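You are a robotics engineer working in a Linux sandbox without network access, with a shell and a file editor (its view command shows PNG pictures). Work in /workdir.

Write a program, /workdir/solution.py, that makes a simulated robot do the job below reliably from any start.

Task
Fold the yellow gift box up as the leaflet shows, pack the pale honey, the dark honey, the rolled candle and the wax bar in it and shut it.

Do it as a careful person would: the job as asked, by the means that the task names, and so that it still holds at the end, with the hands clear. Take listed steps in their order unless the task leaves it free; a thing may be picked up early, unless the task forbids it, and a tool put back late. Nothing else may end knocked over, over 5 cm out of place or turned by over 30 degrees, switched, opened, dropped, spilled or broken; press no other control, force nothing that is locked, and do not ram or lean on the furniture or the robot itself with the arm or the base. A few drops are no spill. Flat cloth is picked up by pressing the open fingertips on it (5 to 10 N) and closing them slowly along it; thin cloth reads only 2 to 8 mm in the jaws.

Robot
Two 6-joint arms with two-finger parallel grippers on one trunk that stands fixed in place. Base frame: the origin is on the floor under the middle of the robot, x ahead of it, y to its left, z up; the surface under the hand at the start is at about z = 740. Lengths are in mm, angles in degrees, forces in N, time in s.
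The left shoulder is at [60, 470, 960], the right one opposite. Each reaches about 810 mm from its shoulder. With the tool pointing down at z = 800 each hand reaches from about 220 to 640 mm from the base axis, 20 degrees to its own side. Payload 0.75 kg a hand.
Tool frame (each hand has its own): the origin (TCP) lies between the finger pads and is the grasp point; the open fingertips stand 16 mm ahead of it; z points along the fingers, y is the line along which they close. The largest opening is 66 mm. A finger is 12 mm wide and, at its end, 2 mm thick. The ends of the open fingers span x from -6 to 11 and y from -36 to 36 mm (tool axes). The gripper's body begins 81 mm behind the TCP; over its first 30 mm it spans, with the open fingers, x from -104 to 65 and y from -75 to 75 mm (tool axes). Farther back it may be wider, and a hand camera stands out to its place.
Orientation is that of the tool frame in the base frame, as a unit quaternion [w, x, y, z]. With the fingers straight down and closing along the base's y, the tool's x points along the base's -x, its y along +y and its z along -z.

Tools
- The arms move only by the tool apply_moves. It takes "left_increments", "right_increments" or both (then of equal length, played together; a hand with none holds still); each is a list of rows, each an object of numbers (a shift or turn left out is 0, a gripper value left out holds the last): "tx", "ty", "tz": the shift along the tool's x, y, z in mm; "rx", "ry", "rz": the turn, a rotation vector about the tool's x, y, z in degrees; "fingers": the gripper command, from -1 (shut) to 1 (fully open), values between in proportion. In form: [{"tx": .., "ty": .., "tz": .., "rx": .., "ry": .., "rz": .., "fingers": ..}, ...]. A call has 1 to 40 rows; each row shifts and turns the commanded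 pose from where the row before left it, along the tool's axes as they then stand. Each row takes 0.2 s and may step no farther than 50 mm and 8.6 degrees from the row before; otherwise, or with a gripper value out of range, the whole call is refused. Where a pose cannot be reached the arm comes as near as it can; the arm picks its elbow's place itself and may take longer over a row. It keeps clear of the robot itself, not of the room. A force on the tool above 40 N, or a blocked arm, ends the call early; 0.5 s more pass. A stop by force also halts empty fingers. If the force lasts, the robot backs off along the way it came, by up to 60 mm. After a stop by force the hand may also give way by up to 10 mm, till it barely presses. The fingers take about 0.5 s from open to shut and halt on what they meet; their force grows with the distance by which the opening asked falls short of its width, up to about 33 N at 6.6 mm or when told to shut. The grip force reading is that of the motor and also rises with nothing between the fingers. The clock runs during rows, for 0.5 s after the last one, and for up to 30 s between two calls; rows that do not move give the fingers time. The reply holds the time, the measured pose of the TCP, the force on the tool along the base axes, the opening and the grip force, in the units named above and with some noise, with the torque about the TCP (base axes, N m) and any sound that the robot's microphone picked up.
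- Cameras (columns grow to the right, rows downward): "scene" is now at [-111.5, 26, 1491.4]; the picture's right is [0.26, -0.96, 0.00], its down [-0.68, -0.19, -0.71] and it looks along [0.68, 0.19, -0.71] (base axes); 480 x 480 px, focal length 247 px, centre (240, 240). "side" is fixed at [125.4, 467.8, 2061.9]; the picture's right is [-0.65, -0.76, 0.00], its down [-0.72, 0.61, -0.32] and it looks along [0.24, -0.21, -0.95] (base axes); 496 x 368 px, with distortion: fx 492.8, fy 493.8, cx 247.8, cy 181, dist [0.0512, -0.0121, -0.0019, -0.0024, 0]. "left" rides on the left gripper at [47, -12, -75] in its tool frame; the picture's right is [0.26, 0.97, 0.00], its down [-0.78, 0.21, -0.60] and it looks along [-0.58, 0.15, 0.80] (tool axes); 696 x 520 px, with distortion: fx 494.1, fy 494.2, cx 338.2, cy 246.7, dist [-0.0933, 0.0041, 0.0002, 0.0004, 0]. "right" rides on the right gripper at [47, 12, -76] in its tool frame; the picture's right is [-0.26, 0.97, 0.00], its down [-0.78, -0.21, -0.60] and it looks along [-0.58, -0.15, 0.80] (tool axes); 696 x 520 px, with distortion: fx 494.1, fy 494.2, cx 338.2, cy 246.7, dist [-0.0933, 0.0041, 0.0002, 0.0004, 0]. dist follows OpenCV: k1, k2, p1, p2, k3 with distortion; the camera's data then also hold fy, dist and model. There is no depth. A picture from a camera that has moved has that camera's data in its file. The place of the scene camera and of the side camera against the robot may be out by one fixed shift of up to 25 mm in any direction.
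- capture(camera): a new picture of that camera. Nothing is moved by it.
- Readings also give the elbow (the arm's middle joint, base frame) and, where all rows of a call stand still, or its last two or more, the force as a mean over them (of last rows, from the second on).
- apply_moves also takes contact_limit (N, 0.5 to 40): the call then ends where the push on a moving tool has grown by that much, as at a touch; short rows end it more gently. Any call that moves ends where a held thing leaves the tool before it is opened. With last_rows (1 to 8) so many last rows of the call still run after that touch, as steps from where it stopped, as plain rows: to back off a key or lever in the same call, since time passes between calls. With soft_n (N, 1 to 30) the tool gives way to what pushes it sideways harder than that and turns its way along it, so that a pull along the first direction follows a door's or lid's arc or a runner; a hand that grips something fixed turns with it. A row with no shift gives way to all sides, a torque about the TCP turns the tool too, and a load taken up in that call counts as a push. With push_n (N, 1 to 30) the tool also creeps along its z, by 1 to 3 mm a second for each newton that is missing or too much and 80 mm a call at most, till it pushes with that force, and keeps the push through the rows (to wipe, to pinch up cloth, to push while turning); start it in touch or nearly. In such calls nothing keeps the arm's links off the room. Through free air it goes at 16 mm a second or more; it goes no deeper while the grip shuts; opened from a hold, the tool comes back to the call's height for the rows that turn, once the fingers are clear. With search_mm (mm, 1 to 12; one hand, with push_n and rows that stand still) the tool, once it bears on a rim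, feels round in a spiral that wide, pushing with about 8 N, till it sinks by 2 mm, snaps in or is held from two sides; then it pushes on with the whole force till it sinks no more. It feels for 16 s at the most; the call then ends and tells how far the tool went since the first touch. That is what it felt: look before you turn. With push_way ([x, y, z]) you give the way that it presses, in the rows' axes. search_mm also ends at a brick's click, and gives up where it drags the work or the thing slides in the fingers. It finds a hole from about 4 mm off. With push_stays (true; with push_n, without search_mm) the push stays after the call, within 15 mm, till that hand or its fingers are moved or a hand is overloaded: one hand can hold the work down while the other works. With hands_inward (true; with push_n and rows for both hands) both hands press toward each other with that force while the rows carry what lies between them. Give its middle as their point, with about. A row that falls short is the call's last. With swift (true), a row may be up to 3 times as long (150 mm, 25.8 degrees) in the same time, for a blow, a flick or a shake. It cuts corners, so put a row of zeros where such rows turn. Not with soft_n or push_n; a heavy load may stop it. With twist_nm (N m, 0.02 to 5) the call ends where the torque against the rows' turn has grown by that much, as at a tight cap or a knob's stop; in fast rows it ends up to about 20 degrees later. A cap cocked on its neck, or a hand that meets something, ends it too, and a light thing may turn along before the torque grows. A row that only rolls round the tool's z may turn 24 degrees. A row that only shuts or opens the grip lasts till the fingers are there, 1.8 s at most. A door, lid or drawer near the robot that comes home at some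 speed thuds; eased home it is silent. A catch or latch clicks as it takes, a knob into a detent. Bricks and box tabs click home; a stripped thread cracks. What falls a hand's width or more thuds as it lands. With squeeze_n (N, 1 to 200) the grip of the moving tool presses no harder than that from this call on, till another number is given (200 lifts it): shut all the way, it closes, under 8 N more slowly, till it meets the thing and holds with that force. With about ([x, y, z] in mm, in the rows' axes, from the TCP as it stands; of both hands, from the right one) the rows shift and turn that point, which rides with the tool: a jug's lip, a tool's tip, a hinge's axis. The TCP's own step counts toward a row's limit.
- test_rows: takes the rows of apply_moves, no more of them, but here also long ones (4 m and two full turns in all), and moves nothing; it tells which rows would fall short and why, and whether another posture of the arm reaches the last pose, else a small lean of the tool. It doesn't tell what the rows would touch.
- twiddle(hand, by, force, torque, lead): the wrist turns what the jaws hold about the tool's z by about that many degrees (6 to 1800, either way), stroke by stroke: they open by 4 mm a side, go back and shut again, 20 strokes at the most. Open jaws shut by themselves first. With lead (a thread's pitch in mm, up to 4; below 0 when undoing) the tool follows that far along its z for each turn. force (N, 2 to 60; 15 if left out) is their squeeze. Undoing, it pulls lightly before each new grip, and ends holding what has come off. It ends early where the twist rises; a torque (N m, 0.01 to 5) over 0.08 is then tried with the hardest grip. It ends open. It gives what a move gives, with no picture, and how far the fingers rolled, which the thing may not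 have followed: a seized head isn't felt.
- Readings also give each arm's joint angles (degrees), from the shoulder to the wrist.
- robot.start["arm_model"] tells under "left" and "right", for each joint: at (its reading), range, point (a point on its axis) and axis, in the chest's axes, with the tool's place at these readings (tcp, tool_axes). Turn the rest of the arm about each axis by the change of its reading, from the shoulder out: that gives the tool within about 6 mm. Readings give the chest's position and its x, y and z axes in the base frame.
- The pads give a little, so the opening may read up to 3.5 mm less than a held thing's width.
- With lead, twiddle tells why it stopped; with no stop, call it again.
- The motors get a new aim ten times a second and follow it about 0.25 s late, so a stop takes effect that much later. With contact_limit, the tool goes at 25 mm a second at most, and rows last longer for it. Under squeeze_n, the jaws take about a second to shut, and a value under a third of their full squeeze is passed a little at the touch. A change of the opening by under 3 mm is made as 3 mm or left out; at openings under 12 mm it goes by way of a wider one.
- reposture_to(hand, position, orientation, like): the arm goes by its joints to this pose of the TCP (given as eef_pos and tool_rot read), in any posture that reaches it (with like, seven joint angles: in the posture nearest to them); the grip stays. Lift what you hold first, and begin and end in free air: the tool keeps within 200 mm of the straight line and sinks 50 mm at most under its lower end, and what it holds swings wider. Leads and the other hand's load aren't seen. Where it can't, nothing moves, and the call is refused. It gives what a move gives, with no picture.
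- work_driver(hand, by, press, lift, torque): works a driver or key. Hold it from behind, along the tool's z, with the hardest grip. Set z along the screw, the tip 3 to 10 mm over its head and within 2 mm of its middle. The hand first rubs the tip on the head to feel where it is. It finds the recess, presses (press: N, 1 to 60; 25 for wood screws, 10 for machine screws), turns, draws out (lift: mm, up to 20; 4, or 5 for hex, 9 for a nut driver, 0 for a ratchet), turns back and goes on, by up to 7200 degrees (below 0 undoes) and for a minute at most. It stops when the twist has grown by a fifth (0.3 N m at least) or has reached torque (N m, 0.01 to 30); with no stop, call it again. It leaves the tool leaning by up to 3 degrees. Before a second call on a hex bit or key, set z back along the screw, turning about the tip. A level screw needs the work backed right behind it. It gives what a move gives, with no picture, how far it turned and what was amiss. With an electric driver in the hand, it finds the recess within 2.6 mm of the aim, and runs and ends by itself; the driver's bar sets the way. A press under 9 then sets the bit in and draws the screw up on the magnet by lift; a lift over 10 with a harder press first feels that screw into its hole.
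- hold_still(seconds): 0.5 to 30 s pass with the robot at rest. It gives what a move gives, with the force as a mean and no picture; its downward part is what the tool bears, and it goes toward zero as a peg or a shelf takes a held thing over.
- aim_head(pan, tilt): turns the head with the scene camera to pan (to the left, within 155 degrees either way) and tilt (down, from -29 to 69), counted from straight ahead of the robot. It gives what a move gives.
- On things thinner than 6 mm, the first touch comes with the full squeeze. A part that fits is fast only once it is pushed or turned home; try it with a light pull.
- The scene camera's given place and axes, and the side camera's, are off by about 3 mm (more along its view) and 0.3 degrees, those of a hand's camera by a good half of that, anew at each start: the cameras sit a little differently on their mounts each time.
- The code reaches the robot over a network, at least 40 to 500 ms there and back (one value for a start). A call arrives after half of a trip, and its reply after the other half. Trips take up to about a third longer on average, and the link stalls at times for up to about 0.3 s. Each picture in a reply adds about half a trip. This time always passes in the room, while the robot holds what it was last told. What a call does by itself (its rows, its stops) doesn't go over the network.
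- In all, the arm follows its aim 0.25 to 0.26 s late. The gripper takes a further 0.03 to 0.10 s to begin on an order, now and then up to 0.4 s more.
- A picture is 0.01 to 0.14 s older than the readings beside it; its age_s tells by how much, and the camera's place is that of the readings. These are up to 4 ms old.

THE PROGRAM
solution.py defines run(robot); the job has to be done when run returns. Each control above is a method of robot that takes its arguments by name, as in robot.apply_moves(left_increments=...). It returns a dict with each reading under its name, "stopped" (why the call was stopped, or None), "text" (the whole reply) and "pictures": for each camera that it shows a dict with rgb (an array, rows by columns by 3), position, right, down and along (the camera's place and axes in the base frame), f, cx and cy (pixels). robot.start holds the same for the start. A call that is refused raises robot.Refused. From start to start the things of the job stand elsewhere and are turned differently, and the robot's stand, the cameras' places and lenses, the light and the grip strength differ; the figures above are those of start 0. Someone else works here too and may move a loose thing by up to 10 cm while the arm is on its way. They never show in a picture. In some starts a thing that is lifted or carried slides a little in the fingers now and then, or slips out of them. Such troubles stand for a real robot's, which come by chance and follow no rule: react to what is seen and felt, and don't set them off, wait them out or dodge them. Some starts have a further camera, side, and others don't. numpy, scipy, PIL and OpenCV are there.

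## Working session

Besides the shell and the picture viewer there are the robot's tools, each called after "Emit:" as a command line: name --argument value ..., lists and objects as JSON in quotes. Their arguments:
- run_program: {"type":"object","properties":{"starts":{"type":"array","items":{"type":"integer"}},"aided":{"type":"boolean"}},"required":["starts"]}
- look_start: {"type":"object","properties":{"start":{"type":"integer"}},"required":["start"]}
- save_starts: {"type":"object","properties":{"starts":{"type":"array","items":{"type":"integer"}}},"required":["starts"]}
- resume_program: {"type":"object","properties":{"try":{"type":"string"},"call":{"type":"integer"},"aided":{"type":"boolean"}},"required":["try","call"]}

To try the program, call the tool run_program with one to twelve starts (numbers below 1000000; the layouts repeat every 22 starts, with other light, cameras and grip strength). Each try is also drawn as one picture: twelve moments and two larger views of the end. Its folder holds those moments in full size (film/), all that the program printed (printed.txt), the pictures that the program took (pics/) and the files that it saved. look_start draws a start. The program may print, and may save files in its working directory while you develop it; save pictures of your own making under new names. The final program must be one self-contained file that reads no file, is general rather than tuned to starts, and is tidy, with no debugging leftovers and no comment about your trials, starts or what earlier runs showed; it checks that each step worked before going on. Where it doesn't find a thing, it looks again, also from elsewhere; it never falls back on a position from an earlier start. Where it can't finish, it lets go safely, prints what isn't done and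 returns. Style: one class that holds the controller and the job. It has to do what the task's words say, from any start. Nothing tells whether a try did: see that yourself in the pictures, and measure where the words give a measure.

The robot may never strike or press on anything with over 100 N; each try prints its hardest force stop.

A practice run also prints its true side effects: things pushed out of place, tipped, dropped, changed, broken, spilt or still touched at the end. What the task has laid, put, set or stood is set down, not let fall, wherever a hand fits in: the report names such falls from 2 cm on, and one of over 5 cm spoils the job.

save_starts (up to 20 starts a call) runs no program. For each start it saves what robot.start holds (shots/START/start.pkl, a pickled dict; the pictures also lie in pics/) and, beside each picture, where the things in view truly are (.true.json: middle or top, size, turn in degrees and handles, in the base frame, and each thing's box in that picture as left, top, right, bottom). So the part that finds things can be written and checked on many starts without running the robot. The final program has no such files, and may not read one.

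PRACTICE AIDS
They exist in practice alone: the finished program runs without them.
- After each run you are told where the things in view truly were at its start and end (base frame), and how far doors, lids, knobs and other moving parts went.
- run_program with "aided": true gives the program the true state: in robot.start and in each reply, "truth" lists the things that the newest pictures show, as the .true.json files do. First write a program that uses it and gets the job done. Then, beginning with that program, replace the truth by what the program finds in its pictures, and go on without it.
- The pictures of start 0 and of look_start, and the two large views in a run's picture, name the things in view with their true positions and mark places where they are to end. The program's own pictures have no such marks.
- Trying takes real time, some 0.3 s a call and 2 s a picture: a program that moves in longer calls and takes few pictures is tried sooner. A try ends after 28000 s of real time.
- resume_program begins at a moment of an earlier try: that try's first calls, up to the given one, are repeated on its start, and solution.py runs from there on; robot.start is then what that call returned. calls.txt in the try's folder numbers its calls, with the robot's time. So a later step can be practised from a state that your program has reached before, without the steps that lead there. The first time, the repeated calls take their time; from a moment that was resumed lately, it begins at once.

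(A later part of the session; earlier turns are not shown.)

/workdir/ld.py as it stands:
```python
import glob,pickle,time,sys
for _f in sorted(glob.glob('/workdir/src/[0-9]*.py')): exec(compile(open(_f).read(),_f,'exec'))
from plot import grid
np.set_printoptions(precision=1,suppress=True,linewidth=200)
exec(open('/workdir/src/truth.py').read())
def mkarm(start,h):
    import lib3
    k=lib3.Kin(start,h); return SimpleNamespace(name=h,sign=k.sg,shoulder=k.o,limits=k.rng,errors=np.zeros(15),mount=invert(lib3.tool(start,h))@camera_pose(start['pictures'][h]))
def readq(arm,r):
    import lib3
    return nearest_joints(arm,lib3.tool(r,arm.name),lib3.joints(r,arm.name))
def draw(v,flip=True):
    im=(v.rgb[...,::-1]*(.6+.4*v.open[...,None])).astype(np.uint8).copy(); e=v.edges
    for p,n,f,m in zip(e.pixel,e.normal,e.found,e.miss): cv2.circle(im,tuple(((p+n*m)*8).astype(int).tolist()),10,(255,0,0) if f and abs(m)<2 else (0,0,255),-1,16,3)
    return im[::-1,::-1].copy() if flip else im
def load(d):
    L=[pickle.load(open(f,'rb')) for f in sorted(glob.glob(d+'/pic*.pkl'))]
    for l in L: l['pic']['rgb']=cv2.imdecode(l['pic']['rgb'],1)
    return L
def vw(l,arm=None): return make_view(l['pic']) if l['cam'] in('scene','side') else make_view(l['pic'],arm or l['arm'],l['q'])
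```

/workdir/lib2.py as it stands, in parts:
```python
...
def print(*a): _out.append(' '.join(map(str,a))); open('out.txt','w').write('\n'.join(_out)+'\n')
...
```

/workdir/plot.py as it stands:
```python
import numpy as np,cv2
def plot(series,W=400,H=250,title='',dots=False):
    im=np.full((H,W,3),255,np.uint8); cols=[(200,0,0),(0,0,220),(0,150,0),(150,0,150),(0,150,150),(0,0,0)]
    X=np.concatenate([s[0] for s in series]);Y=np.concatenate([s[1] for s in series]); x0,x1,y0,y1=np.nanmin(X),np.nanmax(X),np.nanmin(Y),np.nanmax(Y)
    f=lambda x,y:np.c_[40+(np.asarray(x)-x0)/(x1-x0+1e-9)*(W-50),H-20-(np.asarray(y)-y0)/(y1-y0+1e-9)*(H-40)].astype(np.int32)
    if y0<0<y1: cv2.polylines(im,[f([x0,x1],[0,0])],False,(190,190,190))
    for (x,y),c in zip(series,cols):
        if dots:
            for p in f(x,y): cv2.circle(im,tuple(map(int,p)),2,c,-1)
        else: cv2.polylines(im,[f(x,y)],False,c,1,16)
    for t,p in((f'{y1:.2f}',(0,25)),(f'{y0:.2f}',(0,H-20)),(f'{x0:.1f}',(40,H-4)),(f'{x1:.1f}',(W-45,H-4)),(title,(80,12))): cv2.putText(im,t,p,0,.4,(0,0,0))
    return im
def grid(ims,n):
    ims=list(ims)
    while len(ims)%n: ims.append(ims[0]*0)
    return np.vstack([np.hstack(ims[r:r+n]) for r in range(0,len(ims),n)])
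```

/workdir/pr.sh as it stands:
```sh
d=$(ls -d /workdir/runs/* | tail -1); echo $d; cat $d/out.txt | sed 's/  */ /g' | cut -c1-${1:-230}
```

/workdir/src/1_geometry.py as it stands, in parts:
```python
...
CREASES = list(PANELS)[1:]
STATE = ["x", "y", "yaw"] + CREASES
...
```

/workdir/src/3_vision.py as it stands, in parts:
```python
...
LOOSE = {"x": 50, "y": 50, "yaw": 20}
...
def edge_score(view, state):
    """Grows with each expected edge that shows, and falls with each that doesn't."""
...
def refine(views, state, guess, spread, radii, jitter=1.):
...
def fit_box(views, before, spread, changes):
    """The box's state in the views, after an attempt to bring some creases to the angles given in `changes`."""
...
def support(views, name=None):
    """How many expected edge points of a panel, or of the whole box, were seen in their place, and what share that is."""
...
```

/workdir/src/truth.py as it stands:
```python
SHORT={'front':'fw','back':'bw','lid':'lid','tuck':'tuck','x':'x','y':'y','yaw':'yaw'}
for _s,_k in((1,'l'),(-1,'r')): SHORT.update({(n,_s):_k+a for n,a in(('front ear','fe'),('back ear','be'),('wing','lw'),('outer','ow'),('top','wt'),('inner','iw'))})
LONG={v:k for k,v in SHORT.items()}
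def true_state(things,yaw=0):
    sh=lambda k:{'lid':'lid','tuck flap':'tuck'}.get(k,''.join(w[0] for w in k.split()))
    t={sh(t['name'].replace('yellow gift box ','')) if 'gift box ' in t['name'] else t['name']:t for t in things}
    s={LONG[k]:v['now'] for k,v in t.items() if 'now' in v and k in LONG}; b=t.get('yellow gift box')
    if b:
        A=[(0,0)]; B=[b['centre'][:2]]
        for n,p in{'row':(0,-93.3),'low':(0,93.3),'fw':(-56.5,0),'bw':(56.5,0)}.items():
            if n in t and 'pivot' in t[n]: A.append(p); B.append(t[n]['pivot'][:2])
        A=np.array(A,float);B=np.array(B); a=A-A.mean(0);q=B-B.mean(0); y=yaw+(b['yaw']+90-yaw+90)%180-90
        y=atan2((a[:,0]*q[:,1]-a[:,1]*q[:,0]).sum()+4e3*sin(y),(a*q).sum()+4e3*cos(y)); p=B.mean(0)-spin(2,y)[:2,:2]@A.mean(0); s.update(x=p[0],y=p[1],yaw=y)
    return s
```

Emit:
run_program --starts '[0,1,6,11,15]' --aided true

```text
start 0: the program ran to its end; ended at 92 s after 45 calls; force stops 0; side effects: none; picture: runs/098_start0/film.png
truly, at the start (base frame, mm): yellow gift box middle [401.0, 294.0, 741.0], turned -104.0 degrees; pale honey middle [479.0, -148.0, 767.0], turned 146.0 degrees; yellow gift box inside top [405.0, 293.0, 743.0], turned -104.0 degrees; dark honey middle [413.0, -103.0, 767.0], turned 146.0 degrees; rolled candle middle [536.0, -65.0, 765.0], turned 146.0 degrees; wax bar middle [469.0, -20.0, 758.0], turned -124.0 degrees; yellow gift box right outer wall middle [370.0, 173.0, 741.0], turned to -0.0 degrees (shut 90.0, open 0.0); yellow gift box right front ear middle [288.0, 204.0, 741.0], turned to -0.0 degrees (shut 90.0, open 0.0); honey gift fittings board middle [474.0, -84.0, 744.0], turned 146.0 degrees; yellow gift box right wall top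 middle [361.0, 139.0, 741.0], turned to 0.0 degrees (shut 90.0, open 0.0); yellow gift box front wall middle [316.0, 316.0, 741.0], turned to 0.0 degrees (shut 90.0, open 0.0); yellow gift box right back ear middle [456.0, 161.0, 741.0], turned to 0.0 degrees (shut 90.0, open 0.0); yellow gift box right inner wall middle [353.0, 106.0, 741.0], turned to 0.0 degrees (shut 90.0, open 0.0); yellow gift box back wall middle [486.0, 272.0, 741.0], turned to -0.0 degrees (shut 90.0, open 0.0); yellow gift box left front ear middle [345.0, 427.0, 741.0], turned to -0.0 degrees (shut 90.0, open 0.0); yellow gift box left outer wall middle [432.0, 415.0, 741.0], turned to -0.0 degrees (shut 90.0, open 0.0)
truly, at the end (base frame, mm): yellow gift box middle [401.0, 294.0, 741.0], turned -104.0 degrees; pale honey middle [479.0, -148.0, 767.0], turned 146.0 degrees; yellow gift box inside top [405.0, 293.0, 743.0], turned -104.0 degrees; dark honey middle [413.0, -103.0, 767.0], turned 146.0 degrees; rolled candle middle [536.0, -65.0, 765.0], turned 146.0 degrees; wax bar middle [469.0, -20.0, 758.0], turned -124.0 degrees; yellow gift box left inner wall middle [449.0, 482.0, 741.0], turned to 0.0 degrees (shut 90.0, open 0.0); yellow gift box left front ear middle [345.0, 427.0, 741.0], turned to -0.0 degrees (shut 90.0, open 0.0); yellow gift box left wall top middle [441.0, 449.0, 741.0], turned to 0.0 degrees (shut 90.0, open 0.0); yellow gift box left outer wall middle [432.0, 415.0, 741.0], turned to -0.0 degrees (shut 90.0, open 0.0); yellow gift box left back ear middle [513.0, 384.0, 741.0], turned to 0.0 degrees (shut 90.0, open 0.0); yellow gift box front wall middle [316.0, 316.0, 741.0], turned to 0.0 degrees (shut 90.0, open 0.0); honey gift fittings board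 middle [474.0, -84.0, 744.0], turned 146.0 degrees; yellow gift box right inner wall middle [353.0, 106.0, 741.0], turned to 0.0 degrees (shut 90.0, open 0.0); yellow gift box right wall top middle [361.0, 139.0, 741.0], turned to 0.0 degrees (shut 90.0, open 0.0); yellow gift box back wall middle [486.0, 272.0, 741.0], turned to -0.0 degrees (shut 90.0, open 0.0)
truly, parts that move: yellow gift box right outer wall turns from 90 (shut) to 0 (open) degrees: -0 at the start, -0 to -0 on the way, -0 at the end; yellow gift box right front ear turns from 90 (shut) to 0 (open) degrees: -0 at the start, -0 to -0 on the way, -0 at the end; yellow gift box right wall top turns from 90 (shut) to 0 (open) degrees: 0 at the start, 0 to 0 on the way, 0 at the end; yellow gift box front wall turns from 90 (shut) to 0 (open) degrees: 0 at the start, 0 to 0 on the way, 0 at the end; yellow gift box right back ear turns from 90 (shut) to 0 (open) degrees: 0 at the start, 0 to 0 on the way, 0 at the end; yellow gift box right inner wall turns from 90 (shut) to 0 (open) degrees: 0 at the start, 0 to 0 on the way, 0 at the end; yellow gift box back wall turns from 90 (shut) to 0 (open) degrees: -0 at the start, -0 to -0 on the way, -0 at the end; yellow gift box left front ear turns from 90 (shut) to 0 (open) degrees: -0 at the start, -0 to -0 on the way, -0 at the end

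start 1: the program ran to its end; ended at 402 s after 194 calls; force stops 0; side effects: none; picture: runs/098_start1/film.png
truly, at the start (base frame, mm): yellow gift box middle [454.0, 288.0, 741.0], turned -70.0 degrees; pale honey middle [541.0, -100.0, 767.0], turned 132.0 degrees; yellow gift box inside top [457.0, 289.0, 743.0], turned -70.0 degrees; dark honey middle [487.0, -41.0, 767.0], turned 132.0 degrees; rolled candle middle [615.0, -33.0, 765.0], turned 132.0 degrees; wax bar middle [561.0, 27.0, 758.0], turned -138.0 degrees; honey gift fittings board middle [551.0, -37.0, 744.0], turned 132.0 degrees; yellow gift box front wall middle [371.0, 258.0, 741.0], turned to 0.0 degrees (shut 90.0, open 0.0); yellow gift box left front ear middle [333.0, 366.0, 741.0], turned to -0.0 degrees (shut 90.0, open 0.0); yellow gift box right front ear middle [411.0, 150.0, 741.0], turned to -0.0 degrees (shut 90.0, open 0.0); yellow gift box right inner wall middle [519.0, 105.0, 741.0], turned to 0.0 degrees (shut 90.0, open 0.0); yellow gift box left outer wall middle [411.0, 405.0, 741.0], turned to -0.0 degrees (shut 90.0, open 0.0); yellow gift box right outer wall middle [496.0, 170.0, 741.0], turned to -0.0 degrees (shut 90.0, open 0.0); yellow gift box right wall top middle [508.0, 137.0, 741.0], turned to 0.0 degrees (shut 90.0, open 0.0); yellow gift box left wall top middle [399.0, 438.0, 741.0], turned to 0.0 degrees (shut 90.0, open 0.0); yellow gift box back wall middle [536.0, 318.0, 741.0], turned to -0.0 degrees (shut 90.0, open 0.0)
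truly, at the end (base frame, mm): yellow gift box middle [432.0, 387.0, 741.0], turned -102.0 degrees; pale honey middle [541.0, -100.0, 767.0], turned 132.0 degrees; yellow gift box inside top [436.0, 386.0, 743.0], turned -102.0 degrees; dark honey middle [487.0, -41.0, 767.0], turned 132.0 degrees; rolled candle middle [615.0, -33.0, 765.0], turned 132.0 degrees; wax bar middle [561.0, 27.0, 758.0], turned -138.0 degrees; yellow gift box front wall middle [365.0, 401.0, 770.0], turned to 67.0 degrees (shut 90.0, open 0.0); yellow gift box left front ear middle [407.0, 486.0, 779.0], turned to 85.6 degrees (shut 90.0, open 0.0); yellow gift box tuck flap middle [563.0, 359.0, 927.0], turned to -0.0 degrees (shut 90.0, open 0.0); yellow gift box right front ear middle [370.0, 307.0, 779.0], turned to 88.5 degrees (shut 90.0, open 0.0); yellow gift box lid middle [532.0, 366.0, 850.0], turned to 0.1 degrees (shut 90.0, open 0.0); yellow gift box left lid wing middle [554.0, 469.0, 851.0], turned to 0.4 degrees (shut 90.0, open 0.0); yellow gift box right lid wing middle [511.0, 263.0, 851.0], turned to 0.2 degrees (shut 90.0, open 0.0); yellow gift box left back ear middle [497.0, 472.0, 779.0], turned to 73.3 degrees (shut 90.0, open 0.0); yellow gift box right back ear middle [457.0, 282.0, 779.0], turned to 73.6 degrees (shut 90.0, open 0.0); yellow gift box back wall middle [500.0, 372.0, 771.0], turned to 67.3 degrees (shut 90.0, open 0.0)
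truly, parts that move: yellow gift box front wall turns from 90 (shut) to 0 (open) degrees: 0 at the start, -0.8 to 143.2 on the way, 67 at the end; yellow gift box left front ear turns from 90 (shut) to 0 (open) degrees: -0 at the start, -15.9 to 150.6 on the way, 85.6 at the end; yellow gift box right front ear turns from 90 (shut) to 0 (open) degrees: -0 at the start, -1.3 to 155.7 on the way, 88.5 at the end; yellow gift box right inner wall turns from 90 (shut) to 0 (open) degrees: 0 at the start, 0 to 0 on the way, -0 at the end; yellow gift box left outer wall turns from 90 (shut) to 0 (open) degrees: -0 at the start, -0 to 2.4 on the way, 0 at the end; yellow gift box right outer wall turns from 90 (shut) to 0 (open) degrees: -0 at the start, -0 to -0 on the way, -0 at the end; yellow gift box right wall top turns from 90 (shut) to 0 (open) degrees: 0 at the start, 0 to 0.2 on the way, 0.2 at the end; yellow gift box left wall top turns from 90 (shut) to 0 (open) degrees: 0 at the start, 0 to 2.7 on the way, 1 at the end

start 6: the program ran to its end; ended at 373 s after 174 calls; force stops 0; side effects: none; picture: runs/098_start6/film.png
truly, at the start (base frame, mm): yellow gift box middle [331.0, 348.0, 741.0], turned -90.0 degrees; pale honey middle [558.0, -2.0, 767.0], turned -149.0 degrees; yellow gift box inside top [335.0, 348.0, 743.0], turned -90.0 degrees; dark honey middle [490.0, -44.0, 767.0], turned -149.0 degrees; rolled candle middle [506.0, 83.0, 765.0], turned -149.0 degrees; wax bar middle [438.0, 41.0, 758.0], turned -59.0 degrees; yellow gift box back wall middle [420.0, 348.0, 741.0], turned to -0.0 degrees (shut 90.0, open 0.0); yellow gift box left back ear middle [418.0, 463.0, 741.0], turned to 0.0 degrees (shut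 90.0, open 0.0); yellow gift box left outer wall middle [332.0, 473.0, 741.0], turned to -0.0 degrees (shut 90.0, open 0.0); yellow gift box lid middle [506.0, 348.0, 741.0], turned to -0.0 degrees (shut 90.0, open 0.0); yellow gift box left lid wing middle [506.0, 453.0, 741.0], turned to 0.0 degrees (shut 90.0, open 0.0); yellow gift box left wall top middle [332.0, 508.0, 741.0], turned to 0.0 degrees (shut 90.0, open 0.0); yellow gift box left inner wall middle [332.0, 542.0, 741.0], turned to 0.0 degrees (shut 90.0, open 0.0); yellow gift box right back ear middle [418.0, 233.0, 741.0], turned to 0.0 degrees (shut 90.0, open 0.0); yellow gift box front wall middle [244.0, 348.0, 741.0], turned to 0.0 degrees (shut 90.0, open 0.0); yellow gift box left front ear middle [245.0, 463.0, 741.0], turned to -0.0 degrees (shut 90.0, open 0.0)
truly, at the end (base frame, mm): yellow gift box middle [395.0, 349.0, 742.0], turned -106.0 degrees; pale honey middle [558.0, -2.0, 767.0], turned -149.0 degrees; yellow gift box inside top [399.0, 347.0, 743.0], turned -106.0 degrees; dark honey middle [490.0, -44.0, 767.0], turned -149.0 degrees; rolled candle middle [506.0, 83.0, 765.0], turned -149.0 degrees; wax bar middle [438.0, 41.0, 758.0], turned -59.0 degrees; yellow gift box tuck flap middle [519.0, 313.0, 929.0], turned to -0.0 degrees (shut 90.0, open 0.0); yellow gift box front wall middle [331.0, 367.0, 771.0], turned to 72.3 degrees (shut 90.0, open 0.0); yellow gift box lid middle [490.0, 321.0, 851.0], turned to -0.1 degrees (shut 90.0, open 0.0); yellow gift box right front ear middle [329.0, 270.0, 778.0], turned to 81.9 degrees (shut 90.0, open 0.0); yellow gift box right lid wing middle [462.0, 220.0, 852.0], turned to 0.3 degrees (shut 90.0, open 0.0); yellow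 gift box left front ear middle [380.0, 449.0, 778.0], turned to 84.9 degrees (shut 90.0, open 0.0); yellow gift box left lid wing middle [519.0, 423.0, 852.0], turned to 0.3 degrees (shut 90.0, open 0.0)
truly, parts that move: yellow gift box back wall turns from 90 (shut) to 0 (open) degrees: -0 at the start, -0 to 144.5 on the way, 68.8 at the end; yellow gift box left back ear turns from 90 (shut) to 0 (open) degrees: 0 at the start, -20.1 to 57.7 on the way, 3.3 at the end; yellow gift box left outer wall turns from 90 (shut) to 0 (open) degrees: -0 at the start, -0 to 2.5 on the way, 0 at the end; yellow gift box lid turns from 90 (shut) to 0 (open) degrees: -0 at the start, -0.2 to -0 on the way, -0.1 at the end; yellow gift box left lid wing turns from 90 (shut) to 0 (open) degrees: 0 at the start, 0 to 0.3 on the way, 0.3 at the end; yellow gift box left wall top turns from 90 (shut) to 0 (open) degrees: 0 at the start, 0 to 2.6 on the way, 0.7 at the end; yellow gift box left inner wall turns from 90 (shut) to 0 (open) degrees: 0 at the start, 0 to 0.9 on the way, 0.7 at the end; yellow gift box right back ear turns from 90 (shut) to 0 (open) degrees: 0 at the start, -6 to 136 on the way, 77.4 at the end

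start 11: the program ran to its end; ended at 90 s after 45 calls; force stops 0; side effects: none; picture: runs/098_start11/film.png
truly, at the start (base frame, mm): yellow gift box middle [353.0, 105.0, 741.0], turned -113.0 degrees; pale honey middle [261.0, -206.0, 767.0], turned 21.0 degrees; yellow gift box inside top [357.0, 103.0, 743.0], turned -113.0 degrees; dark honey middle [335.0, -177.0, 767.0], turned 21.0 degrees; rolled candle middle [297.0, -299.0, 765.0], turned 21.0 degrees; wax bar middle [372.0, -270.0, 758.0], turned 111.0 degrees; yellow gift box right outer wall middle [305.0, -10.0, 741.0], turned to -0.0 degrees (shut 90.0, open 0.0); yellow gift box back wall middle [434.0, 71.0, 741.0], turned to -0.0 degrees (shut 90.0, open 0.0); yellow gift box right back ear middle [389.0, -34.0, 741.0], turned to 0.0 degrees (shut 90.0, open 0.0); yellow gift box front wall middle [272.0, 139.0, 741.0], turned to 0.0 degrees (shut 90.0, open 0.0); yellow gift box right wall top middle [292.0, -43.0, 741.0], turned to 0.0 degrees (shut 90.0, open 0.0); yellow gift box right front ear middle [229.0, 32.0, 741.0], turned to -0.0 degrees (shut 90.0, open 0.0); yellow gift box right inner wall middle [278.0, -74.0, 741.0], turned to 0.0 degrees (shut 90.0, open 0.0); honey gift fittings board middle [316.0, -238.0, 744.0], turned 21.0 degrees; yellow gift box lid middle [514.0, 38.0, 741.0], turned to -0.0 degrees (shut 90.0, open 0.0); yellow gift box right lid wing middle [474.0, -59.0, 741.0], turned to 0.0 degrees (shut 90.0, open 0.0)
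truly, at the end (base frame, mm): yellow gift box middle [353.0, 105.0, 741.0], turned -113.0 degrees; pale honey middle [261.0, -206.0, 767.0], turned 21.0 degrees; yellow gift box inside top [357.0, 103.0, 743.0], turned -113.0 degrees; dark honey middle [335.0, -177.0, 767.0], turned 21.0 degrees; rolled candle middle [297.0, -299.0, 765.0], turned 21.0 degrees; wax bar middle [372.0, -270.0, 758.0], turned 111.0 degrees; yellow gift box right inner wall middle [278.0, -74.0, 741.0], turned to 0.0 degrees (shut 90.0, open 0.0); honey gift fittings board middle [316.0, -238.0, 744.0], turned 21.0 degrees; yellow gift box left inner wall middle [428.0, 284.0, 741.0], turned to 0.0 degrees (shut 90.0, open 0.0); yellow gift box right wall top middle [292.0, -43.0, 741.0], turned to 0.0 degrees (shut 90.0, open 0.0); yellow gift box left wall top middle [415.0, 253.0, 741.0], turned to 0.0 degrees (shut 90.0, open 0.0); yellow gift box right outer wall middle [305.0, -10.0, 741.0], turned to -0.0 degrees (shut 90.0, open 0.0); yellow gift box left front ear middle [317.0, 244.0, 741.0], turned to -0.0 degrees (shut 90.0, open 0.0); yellow gift box right front ear middle [229.0, 32.0, 741.0], turned to -0.0 degrees (shut 90.0, open 0.0); yellow gift box left outer wall middle [401.0, 220.0, 741.0], turned to -0.0 degrees (shut 90.0, open 0.0); yellow gift box right back ear middle [389.0, -34.0, 741.0], turned to 0.0 degrees (shut 90.0, open 0.0)
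truly, parts that move: yellow gift box right outer wall turns from 90 (shut) to 0 (open) degrees: -0 at the start, -0 to -0 on the way, -0 at the end; yellow gift box back wall turns from 90 (shut) to 0 (open) degrees: -0 at the start, -0 to -0 on the way, -0 at the end; yellow gift box right back ear turns from 90 (shut) to 0 (open) degrees: 0 at the start, 0 to 0 on the way, 0 at the end; yellow gift box front wall turns from 90 (shut) to 0 (open) degrees: 0 at the start, 0 to 0 on the way, 0 at the end; yellow gift box right wall top turns from 90 (shut) to 0 (open) degrees: 0 at the start, 0 to 0 on the way, 0 at the end; yellow gift box right front ear turns from 90 (shut) to 0 (open) degrees: -0 at the start, -0 to -0 on the way, -0 at the end; yellow gift box right inner wall turns from 90 (shut) to 0 (open) degrees: 0 at the start, 0 to 0 on the way, 0 at the end; yellow gift box lid turns from 90 (shut) to 0 (open) degrees: -0 at the start, -0 to -0 on the way, -0 at the end

start 15: the program ran to its end; ended at 518 s after 224 calls; force stops 1, the hardest at 55 N; side effects: none; picture: runs/098_start15/film.png
truly, at the start (base frame, mm): yellow gift box middle [251.0, 295.0, 741.0], turned -94.0 degrees; pale honey middle [392.0, -135.0, 767.0], turned 67.0 degrees; yellow gift box inside top [255.0, 295.0, 743.0], turned -94.0 degrees; dark honey middle [423.0, -61.0, 767.0], turned 67.0 degrees; rolled candle middle [484.0, -173.0, 765.0], turned 67.0 degrees; wax bar middle [515.0, -100.0, 758.0], turned 157.0 degrees; yellow gift box lid middle [425.0, 284.0, 741.0], turned to -0.0 degrees (shut 90.0, open 0.0); yellow gift box left lid wing middle [432.0, 389.0, 741.0], turned to 0.0 degrees (shut 90.0, open 0.0); yellow gift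 box back wall middle [339.0, 289.0, 741.0], turned to -0.0 degrees (shut 90.0, open 0.0); yellow gift box tuck flap middle [507.0, 278.0, 741.0], turned to -0.0 degrees (shut 90.0, open 0.0); yellow gift box left back ear middle [345.0, 404.0, 741.0], turned to 0.0 degrees (shut 90.0, open 0.0); honey gift leaflet middle [656.0, 288.0, 873.0], turned -75.0 degrees; yellow gift box right lid wing middle [418.0, 179.0, 741.0], turned to 0.0 degrees (shut 90.0, open 0.0); yellow gift box right back ear middle [330.0, 175.0, 741.0], turned to 0.0 degrees (shut 90.0, open 0.0); yellow gift box left outer wall middle [259.0, 420.0, 741.0], turned to -0.0 degrees (shut 90.0, open 0.0); yellow gift box left wall top middle [261.0, 455.0, 741.0], turned to 0.0 degrees (shut 90.0, open 0.0)
truly, at the end (base frame, mm): yellow gift box middle [341.0, 473.0, 742.0], turned -90.0 degrees; pale honey middle [392.0, -135.0, 767.0], turned 67.0 degrees; yellow gift box inside top [345.0, 473.0, 743.0], turned -90.0 degrees; dark honey middle [423.0, -61.0, 767.0], turned 67.0 degrees; rolled candle middle [484.0, -173.0, 765.0], turned 67.0 degrees; wax bar middle [515.0, -100.0, 758.0], turned 157.0 degrees; honey gift fittings board middle [453.0, -117.0, 744.0], turned 67.0 degrees
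truly, parts that move: yellow gift box lid turns from 90 (shut) to 0 (open) degrees: -0 at the start, -0.3 to 0.2 on the way, -0.1 at the end; yellow gift box left lid wing turns from 90 (shut) to 0 (open) degrees: 0 at the start, 0 to 0.5 on the way, 0.5 at the end; yellow gift box back wall turns from 90 (shut) to 0 (open) degrees: -0 at the start, -0 to 145.2 on the way, 68.4 at the end; yellow gift box tuck flap turns from 90 (shut) to 0 (open) degrees: -0 at the start, -0 to -0 on the way, -0 at the end; yellow gift box left back ear turns from 90 (shut) to 0 (open) degrees: 0 at the start, -19.8 to 57 on the way, 3.2 at the end; yellow gift box right lid wing turns from 90 (shut) to 0 (open) degrees: 0 at the start, 0 to 0.3 on the way, 0.3 at the end; yellow gift box right back ear turns from 90 (shut) to 0 (open) degrees: 0 at the start, -7.5 to 136.2 on the way, 77.7 at the end; yellow gift box left outer wall turns from 90 (shut) to 0 (open) degrees: -0 at the start, -0 to 2.5 on the way, 0 at the end
```

```bash
cd /workdir; ./keep 098; ./sm 098 'FAIL|HALT|LOOK|GOODS|STOP' 130; tail -1 runs/098_start0/out.txt | cut -c1-900
```

```text
== 098_start0: #0 step0 survey[] t=0
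GOODS right pale [ 407.2 -102. 18. 8. ] d[-71.8 46. ] roll [530.2 -64. 8. 8. ] d[-5.8 1. ] wax [463.8 -19. 55.5 8. ] d[-5.2 1. ]
FAIL survey () not seen: dark honey
HALT except RuntimeError as e: say('FAIL',f.__name__,a,str(e)[:90]); s.save(); raise ~~~~~~^^ File "solution.py", line 1685, in sa
== 098_start1: #186 step9 carry['rocking'] t=390
GOODS right pale [ 530.2 -103.8 8. 8. ] d[-10.8 -3.8] dark [476.8 -45. 9. 8. ] d[-10.2 -4. ] roll [605. -37. 18.5 8. ] d[-10. -4.]
LOOK 1 [444.6 284.3 19.7] d [-9. -3.7 -0. ]
LOOK 1 [437.7 287.7 23.9] d [-9.1 -4.3 -0.2]
LOOK 1 [437.9 288.2 23.9] d [-8.9 -3.7 -0.1] lbe=24/25
LOOK 1 [477.6 316.7 5. ] d [-8.5 -4.3 -0. ] bw=82/83 lbe=3/4
LOOK 1 [477.5 316.6 5.8] d [-8.5 -4.4 -0.3] lfe=26/26
LOOK 1 [488. 318. 12.9] d [-9. -4. -0.2] fw=84/83 lfe=3/4
LOOK 1 [423.2 383.8 -12.4] d [-8.2 -3.9 -0.4]
LOOK 1 [420. 382.9 -12.8] d [-9.1 -3.1 -0.3] rfe=88/89
LOOK 1 [417.9 383.5 -11.7] d [-8.7 -4.2 -0.3] lfe=85/86
LOOK 1 [421. 388.2 -11.4] d [-8.7 -3. -0.4] rbe=74/74
LOOK 1 [423.7 382.8 -12.1] d [-8.7 -3.8 -0.1] lbe=73/73
FAIL carry ('rocking',) the arm can't reach the work
LOOK 1 [424.1 382.7 -12.2] d [-8.2 -4. -0.4]
FAIL carry ('rocking',) the arm can't reach the work
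LOOK 1 [423.9 382.9 -12.2] d [-8.4 -3.8 -0.4]
FAIL carry ('rocking',) the arm can't reach the work
HALT the arm can't reach the work
== 098_start11: #0 step0 survey[] t=0
GOODS right pale [ 350.5 -174. 15. 8. ] d[89.5 32. ] roll [ 312.5 -296.5 -3.5 8. ] d[15.5 2.5] wax [ 387.5 -265.8 -67.5 8. ] d[15.
FAIL survey () not seen: dark honey
HALT except RuntimeError as e: say('FAIL',f.__name__,a,str(e)[:90]); s.save(); raise ~~~~~~^^ File "solution.py", line 1685, in sa
== 098_start15: #172 step7 fold_ear[1, -1] t=369
GOODS right pale [ 390.5 -139.8 -4. 8. ] d[-1.5 -4.8] dark [422.2 -66.5 -11.5 8. ] d[-0.8 -5.5] roll [ 482.2 -179.5 -2. 8. ] d[-1.
LOOK 1 [255.7 292.2 -4.4] d [ 4.9 -2.8 -0.5]
LOOK 1 [281.1 190.6 -15.8] d [ 3.3 -4.4 -0.8]
LOOK 1 [282.6 190.1 -15.5] d [ 4. -3.7 -0.8] lbe=24/25
LOOK 1 [371.2 408.3 -26.6] d [ 6.2 -4.7 -0.6] bw=83/83 lbe=4/4 rbe=-0/-8
81 STOP stopped in row 2 (left hand): the force on the tool passed its limit at 55 N (the readings are from [-83 102 29] e [0. 0. 
FAIL raise_wall (-1,) stopped in row 2 (left hand): the force on the tool passed its limit at 55 N (the readings
LOOK 1 [365.9 391. -25.7] d [ 6.2 -3.1 -0.8] lfe=27/26 rbe=-0/-8
LOOK 1 [376.4 389.2 -20.4] d [ 6.3 -4.9 -0.5] fw=85/84 lfe=2/4 rfe=-0/-7 rbe=-0/-8
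LOOK 1 [354.9 470.5 0.2] d [ 7.2 -4.2 -0.5] rfe=-0/-7 rbe=-0/-8
LOOK 1 [352.7 468.9 -1.1] d [ 6.4 -3.7 -0.3] fw=81/68 rfe=-1/89 rbe=-1/-8
FAIL fold_ear (-1, -1) the crease ('front ear', -1) stands at -1 degrees only
LOOK 1 [353.1 468.5 -1.1] d [ 6.7 -4.2 -0.4] rfe=-1/89 rbe=-1/-8
LOOK 1 [349.9 463.5 -3.2] d [ 8.3 -4.6 -1.1] rfe=89/89
LOOK 1 [345.4 466.5 -1.1] d [ 6.9 -3.5 -0.9] lfe=86/87
LOOK 4 [345.4 466.5 -1.1] d [ 4.4 -6.5 -1.1] rbe=-2/78
FAIL fold_ear (1, -1) the box isn't seen as it should be
LOOK 4 [345.4 466.5 -1.1] d [ 4.4 -6.5 -1.1] rbe=-2/78
LOOK 4 [345.4 466.5 -1.1] d [ 4.4 -6.5 -1.1] rbe=-2/78
HALT the box isn't seen as it should be
== 098_start6: #125 step7 fold_ear[1, -1] t=272
GOODS right pale [569.2 9.2 -42. 8. ] d[11.2 11.2] dark [500.2 -34. 2. 8. ] d[10.2 10. ] roll [515.5 94. -12.5 8. ] d[ 9.5 11. ] w
LOOK 1 [336.5 355.1 1. ] d [5.1 7.1 1.1]
LOOK 1 [337.1 355.1 1.1] d [5.3 7.3 1.1] lbe=25/26
LOOK 1 [385.6 355.9 -21.4] d [5.5 8.2 1. ] bw=82/82 lbe=3/4
LOOK 1 [384.9 355.4 -21.1] d [5.1 7.5 1. ] lfe=27/28
LOOK 1 [395.6 353.3 -15.6] d [6.6 8.4 1.1] fw=84/84 lfe=3/4
LOOK 1 [395.2 350.6 -16.7] d [6.2 8.4 1.2] rfe=82/82
LOOK 1 [396.3 353.8 -15.6] d [6. 8.4 1.2] lfe=85/85
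LOOK 4 [396.3 353.8 -15.6] d [1.1 5.1 0.3] rbe=-1/77
FAIL fold_ear (1, -1) the box isn't seen as it should be
LOOK 4 [396.3 353.8 -15.6] d [1.1 5.1 0.3] rbe=-1/77
LOOK 4 [396.3 353.8 -15.6] d [1.1 5.1 0.3] rbe=-1/77
HALT the box isn't seen as it should be
HALT     except RuntimeError as e: say('FAIL',f.__name__,a,str(e)[:90]); s.save(); raise                                                                    ~~~~~~^^  File "solution.py", line 1685, in save    s.saves[s.robot.n]=pickle.dumps({k:v for k,v in s.__dict__.items() if k not in('robot','reply','log','saves','t0','verbose')}); s.left.views,s.right.views=vs                       ~~~~~~~~~~~~^^^^^^^^^^^^^^^^^^^^^^^^^^^^^^^^^^^^^^^^^^^^^^^^^^^^^^^^^^^^^^^^^^^^^^^^^^^^^^^^^^^^^^^^^^^^^^^AttributeError: Can't get local object 'Dev.work.<locals>.g'
```

```bash
cd /workdir && for s in 15 1 6; do grep -E "pry_ear|STOP" runs/098_start$s/out.txt | sed 's/  */ /g; s/stopped in.*are from//' | awk 'NR%5!=1 && NR%5!=0' | cut -c1-140; done; python3 - <<'E'
from ld import *
ims=[]
for d,i in(('098_start6',-12),('098_start15',-16)):
    L=load('data/'+d); l=L[i]; v=vw(l); print(l['changes']); sp={c:1.5 if l['state'][c]<10 else 4 for c in CREASES}
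    s=fit_box([v],l['state'],sp,l['changes']); ims.append(draw(v)); t={**l['T'],**{k:s[k] for k in STATE[:3]}}; t={**s,**t}; t=refine([v],t,t,{**sp,**LOOSE},(6,4,3)); ims.append(draw(v)); print(edge_score(v,s),edge_score(v,t),support([v],list(l['changes'])[0]))
cv2.imwrite('v/a.png',grid([im[:,120:580] for im in ims],4))
E
```

```text
54 pry_ear [ 85 112 1] e [1.3 0.2 1.8] F [ 0 3 22] w 61.3 box[-4 4 2]1/0 
55 pry_ear [ 85 100 24] e [ 0.9 -0.2 1.5] F [ 0 10 24] w 55.8 box[-3 2 2]1/0 lbe=57
56 pry_ear [ 85 112 12] e [ 1.5 -0.7 1.3] F [ 1 -2 18] w 64.6 box[-3 2 2]1/0 lbe=25
79 pry_ear [-85 112 1] e [1.6 0.4 1.8] F [ 1 4 30] w 62.1 box[-8 2 2]1/0 
80 pry_ear [-85 100 24] e [ 1.8 -0.2 1.8] F [ 1 5 26] w 56.2 box[-8 2 2]1/0 lfe=59
81 STOP  [-83 102 29] e [0. 0. 0.] F [-1 -3 14] w 63.8 box[-8 1 2]1/0 lfe=26
53 pry_ear [ 85 112 1] e [-0.9 0.2 0.5] F [-3 5 18] w 60.1 box[10 0 2]0/0 
54 pry_ear [ 85 100 24] e [-1. 0.2 0.5] F [-3 11 22] w 55.1 box[10 0 2]0/0 lbe=57
55 pry_ear [ 85 112 12] e [-0.8 -0.1 0.2] F [ 1 -1 16] w 62.3 box[10 0 2]0/0 lbe=25
79 pry_ear [-85 112 1] e [ 1.1 -0.1 0. ] F [ 4 1 17] w 61.2 box[9 4 2]0/0 
80 pry_ear [-85 100 24] e [-0.2 -0.3 0.1] F [ 0 9 22] w 54.5 box[9 4 2]1/0 lfe=58
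81 pry_ear [-85 112 12] e [-0. -0. 0.2] F [ 1 0 16] w 62.6 box[9 4 2]1/0 lfe=26
46 pry_ear [ 85 112 1] e [-0.2 0.2 1.2] F [-4 4 26] w 61.0 box[-5 -7 2]-1/0 
47 pry_ear [ 85 100 24] e [-0.3 -0.5 1.2] F [-4 8 25] w 55.2 box[-5 -7 2]-1/0 lbe=58
48 pry_ear [ 85 112 12] e [ 0.1 -1.1 0.9] F [ 1 -1 18] w 62.6 box[-5 -7 2]-1/0 lbe=26
70 pry_ear [-85 112 1] e [0.7 0.2 1. ] F [-3 2 30] w 61.4 box[ -2 -10 2]-1/0 
71 pry_ear [-85 100 24] e [ 0.9 -1.5 1. ] F [-2 8 25] w 55.4 box[ -2 -10 2]-1/0 lfe=59
72 pry_ear [-85 112 12] e [ 0.3 -1.4 0.8] F [ 0 -2 19] w 62.3 box[ -2 -10 2]-1/0 lfe=28Traceback (most recent call last):
  File "<stdin>", line 1, in <module>
  File "/workdir/ld.py", line 2, in <module>
    for _f in sorted(glob.glob('/workdir/src/[0-9]*.py')): exec(compile(open(_f).read(),_f,'exec'))
                                                                ~~~~~~~^^^^^^^^^^^^^^^^^^^^^^^^^^^
  File "/workdir/src/6_job.py", line 3
    def merits(self, stage, places):
IndentationError: unexpected indent
```

View /workdir/v/a.png

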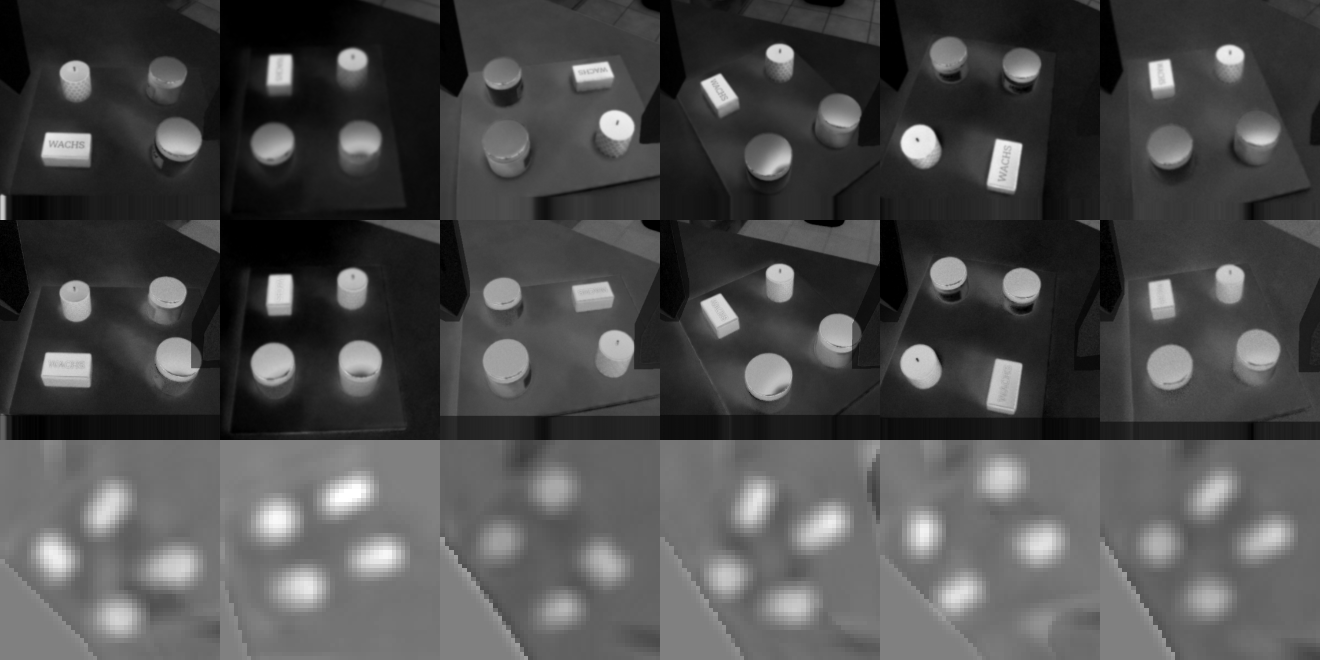

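```bash
cd /workdir && sed -i "2s|.*|exec(compile(''.join(open(_f).read() for _f in sorted(glob.glob('/workdir/src/[0-9]*.py'))),'solution.py','exec'))|" ld.py && python3 - <<'E'
from ld import *
ims=[]
for d,i in(('098_start6',-12),('098_start15',-16)):
    L=load('data/'+d); l=L[i]; v=vw(l); print(l['changes']); sp={c:1.5 if l['state'][c]<10 else 4 for c in CREASES}
    s=fit_box([v],l['state'],sp,l['changes']); ims.append(draw(v)); t={**l['T'],**{k:s[k] for k in STATE[:3]}}; t={**s,**t}; t=refine([v],t,t,{**sp,**LOOSE},(6,4,3)); ims.append(draw(v)); print(edge_score(v,s),edge_score(v,t),support([v],list(l['changes'])[0]))
cv2.imwrite('v/a.png',grid([im[:,150:550] for im in ims],4))
E
```

```text
{('back ear', -1): 80}
113.96769044399261 110.77754932045937 (np.int64(11), np.float64(0.4583333333333333))
{('front ear', -1): 80}
73.7127461835742 116.87304852306843 (np.int64(20), np.float64(0.6451612903225806))
```

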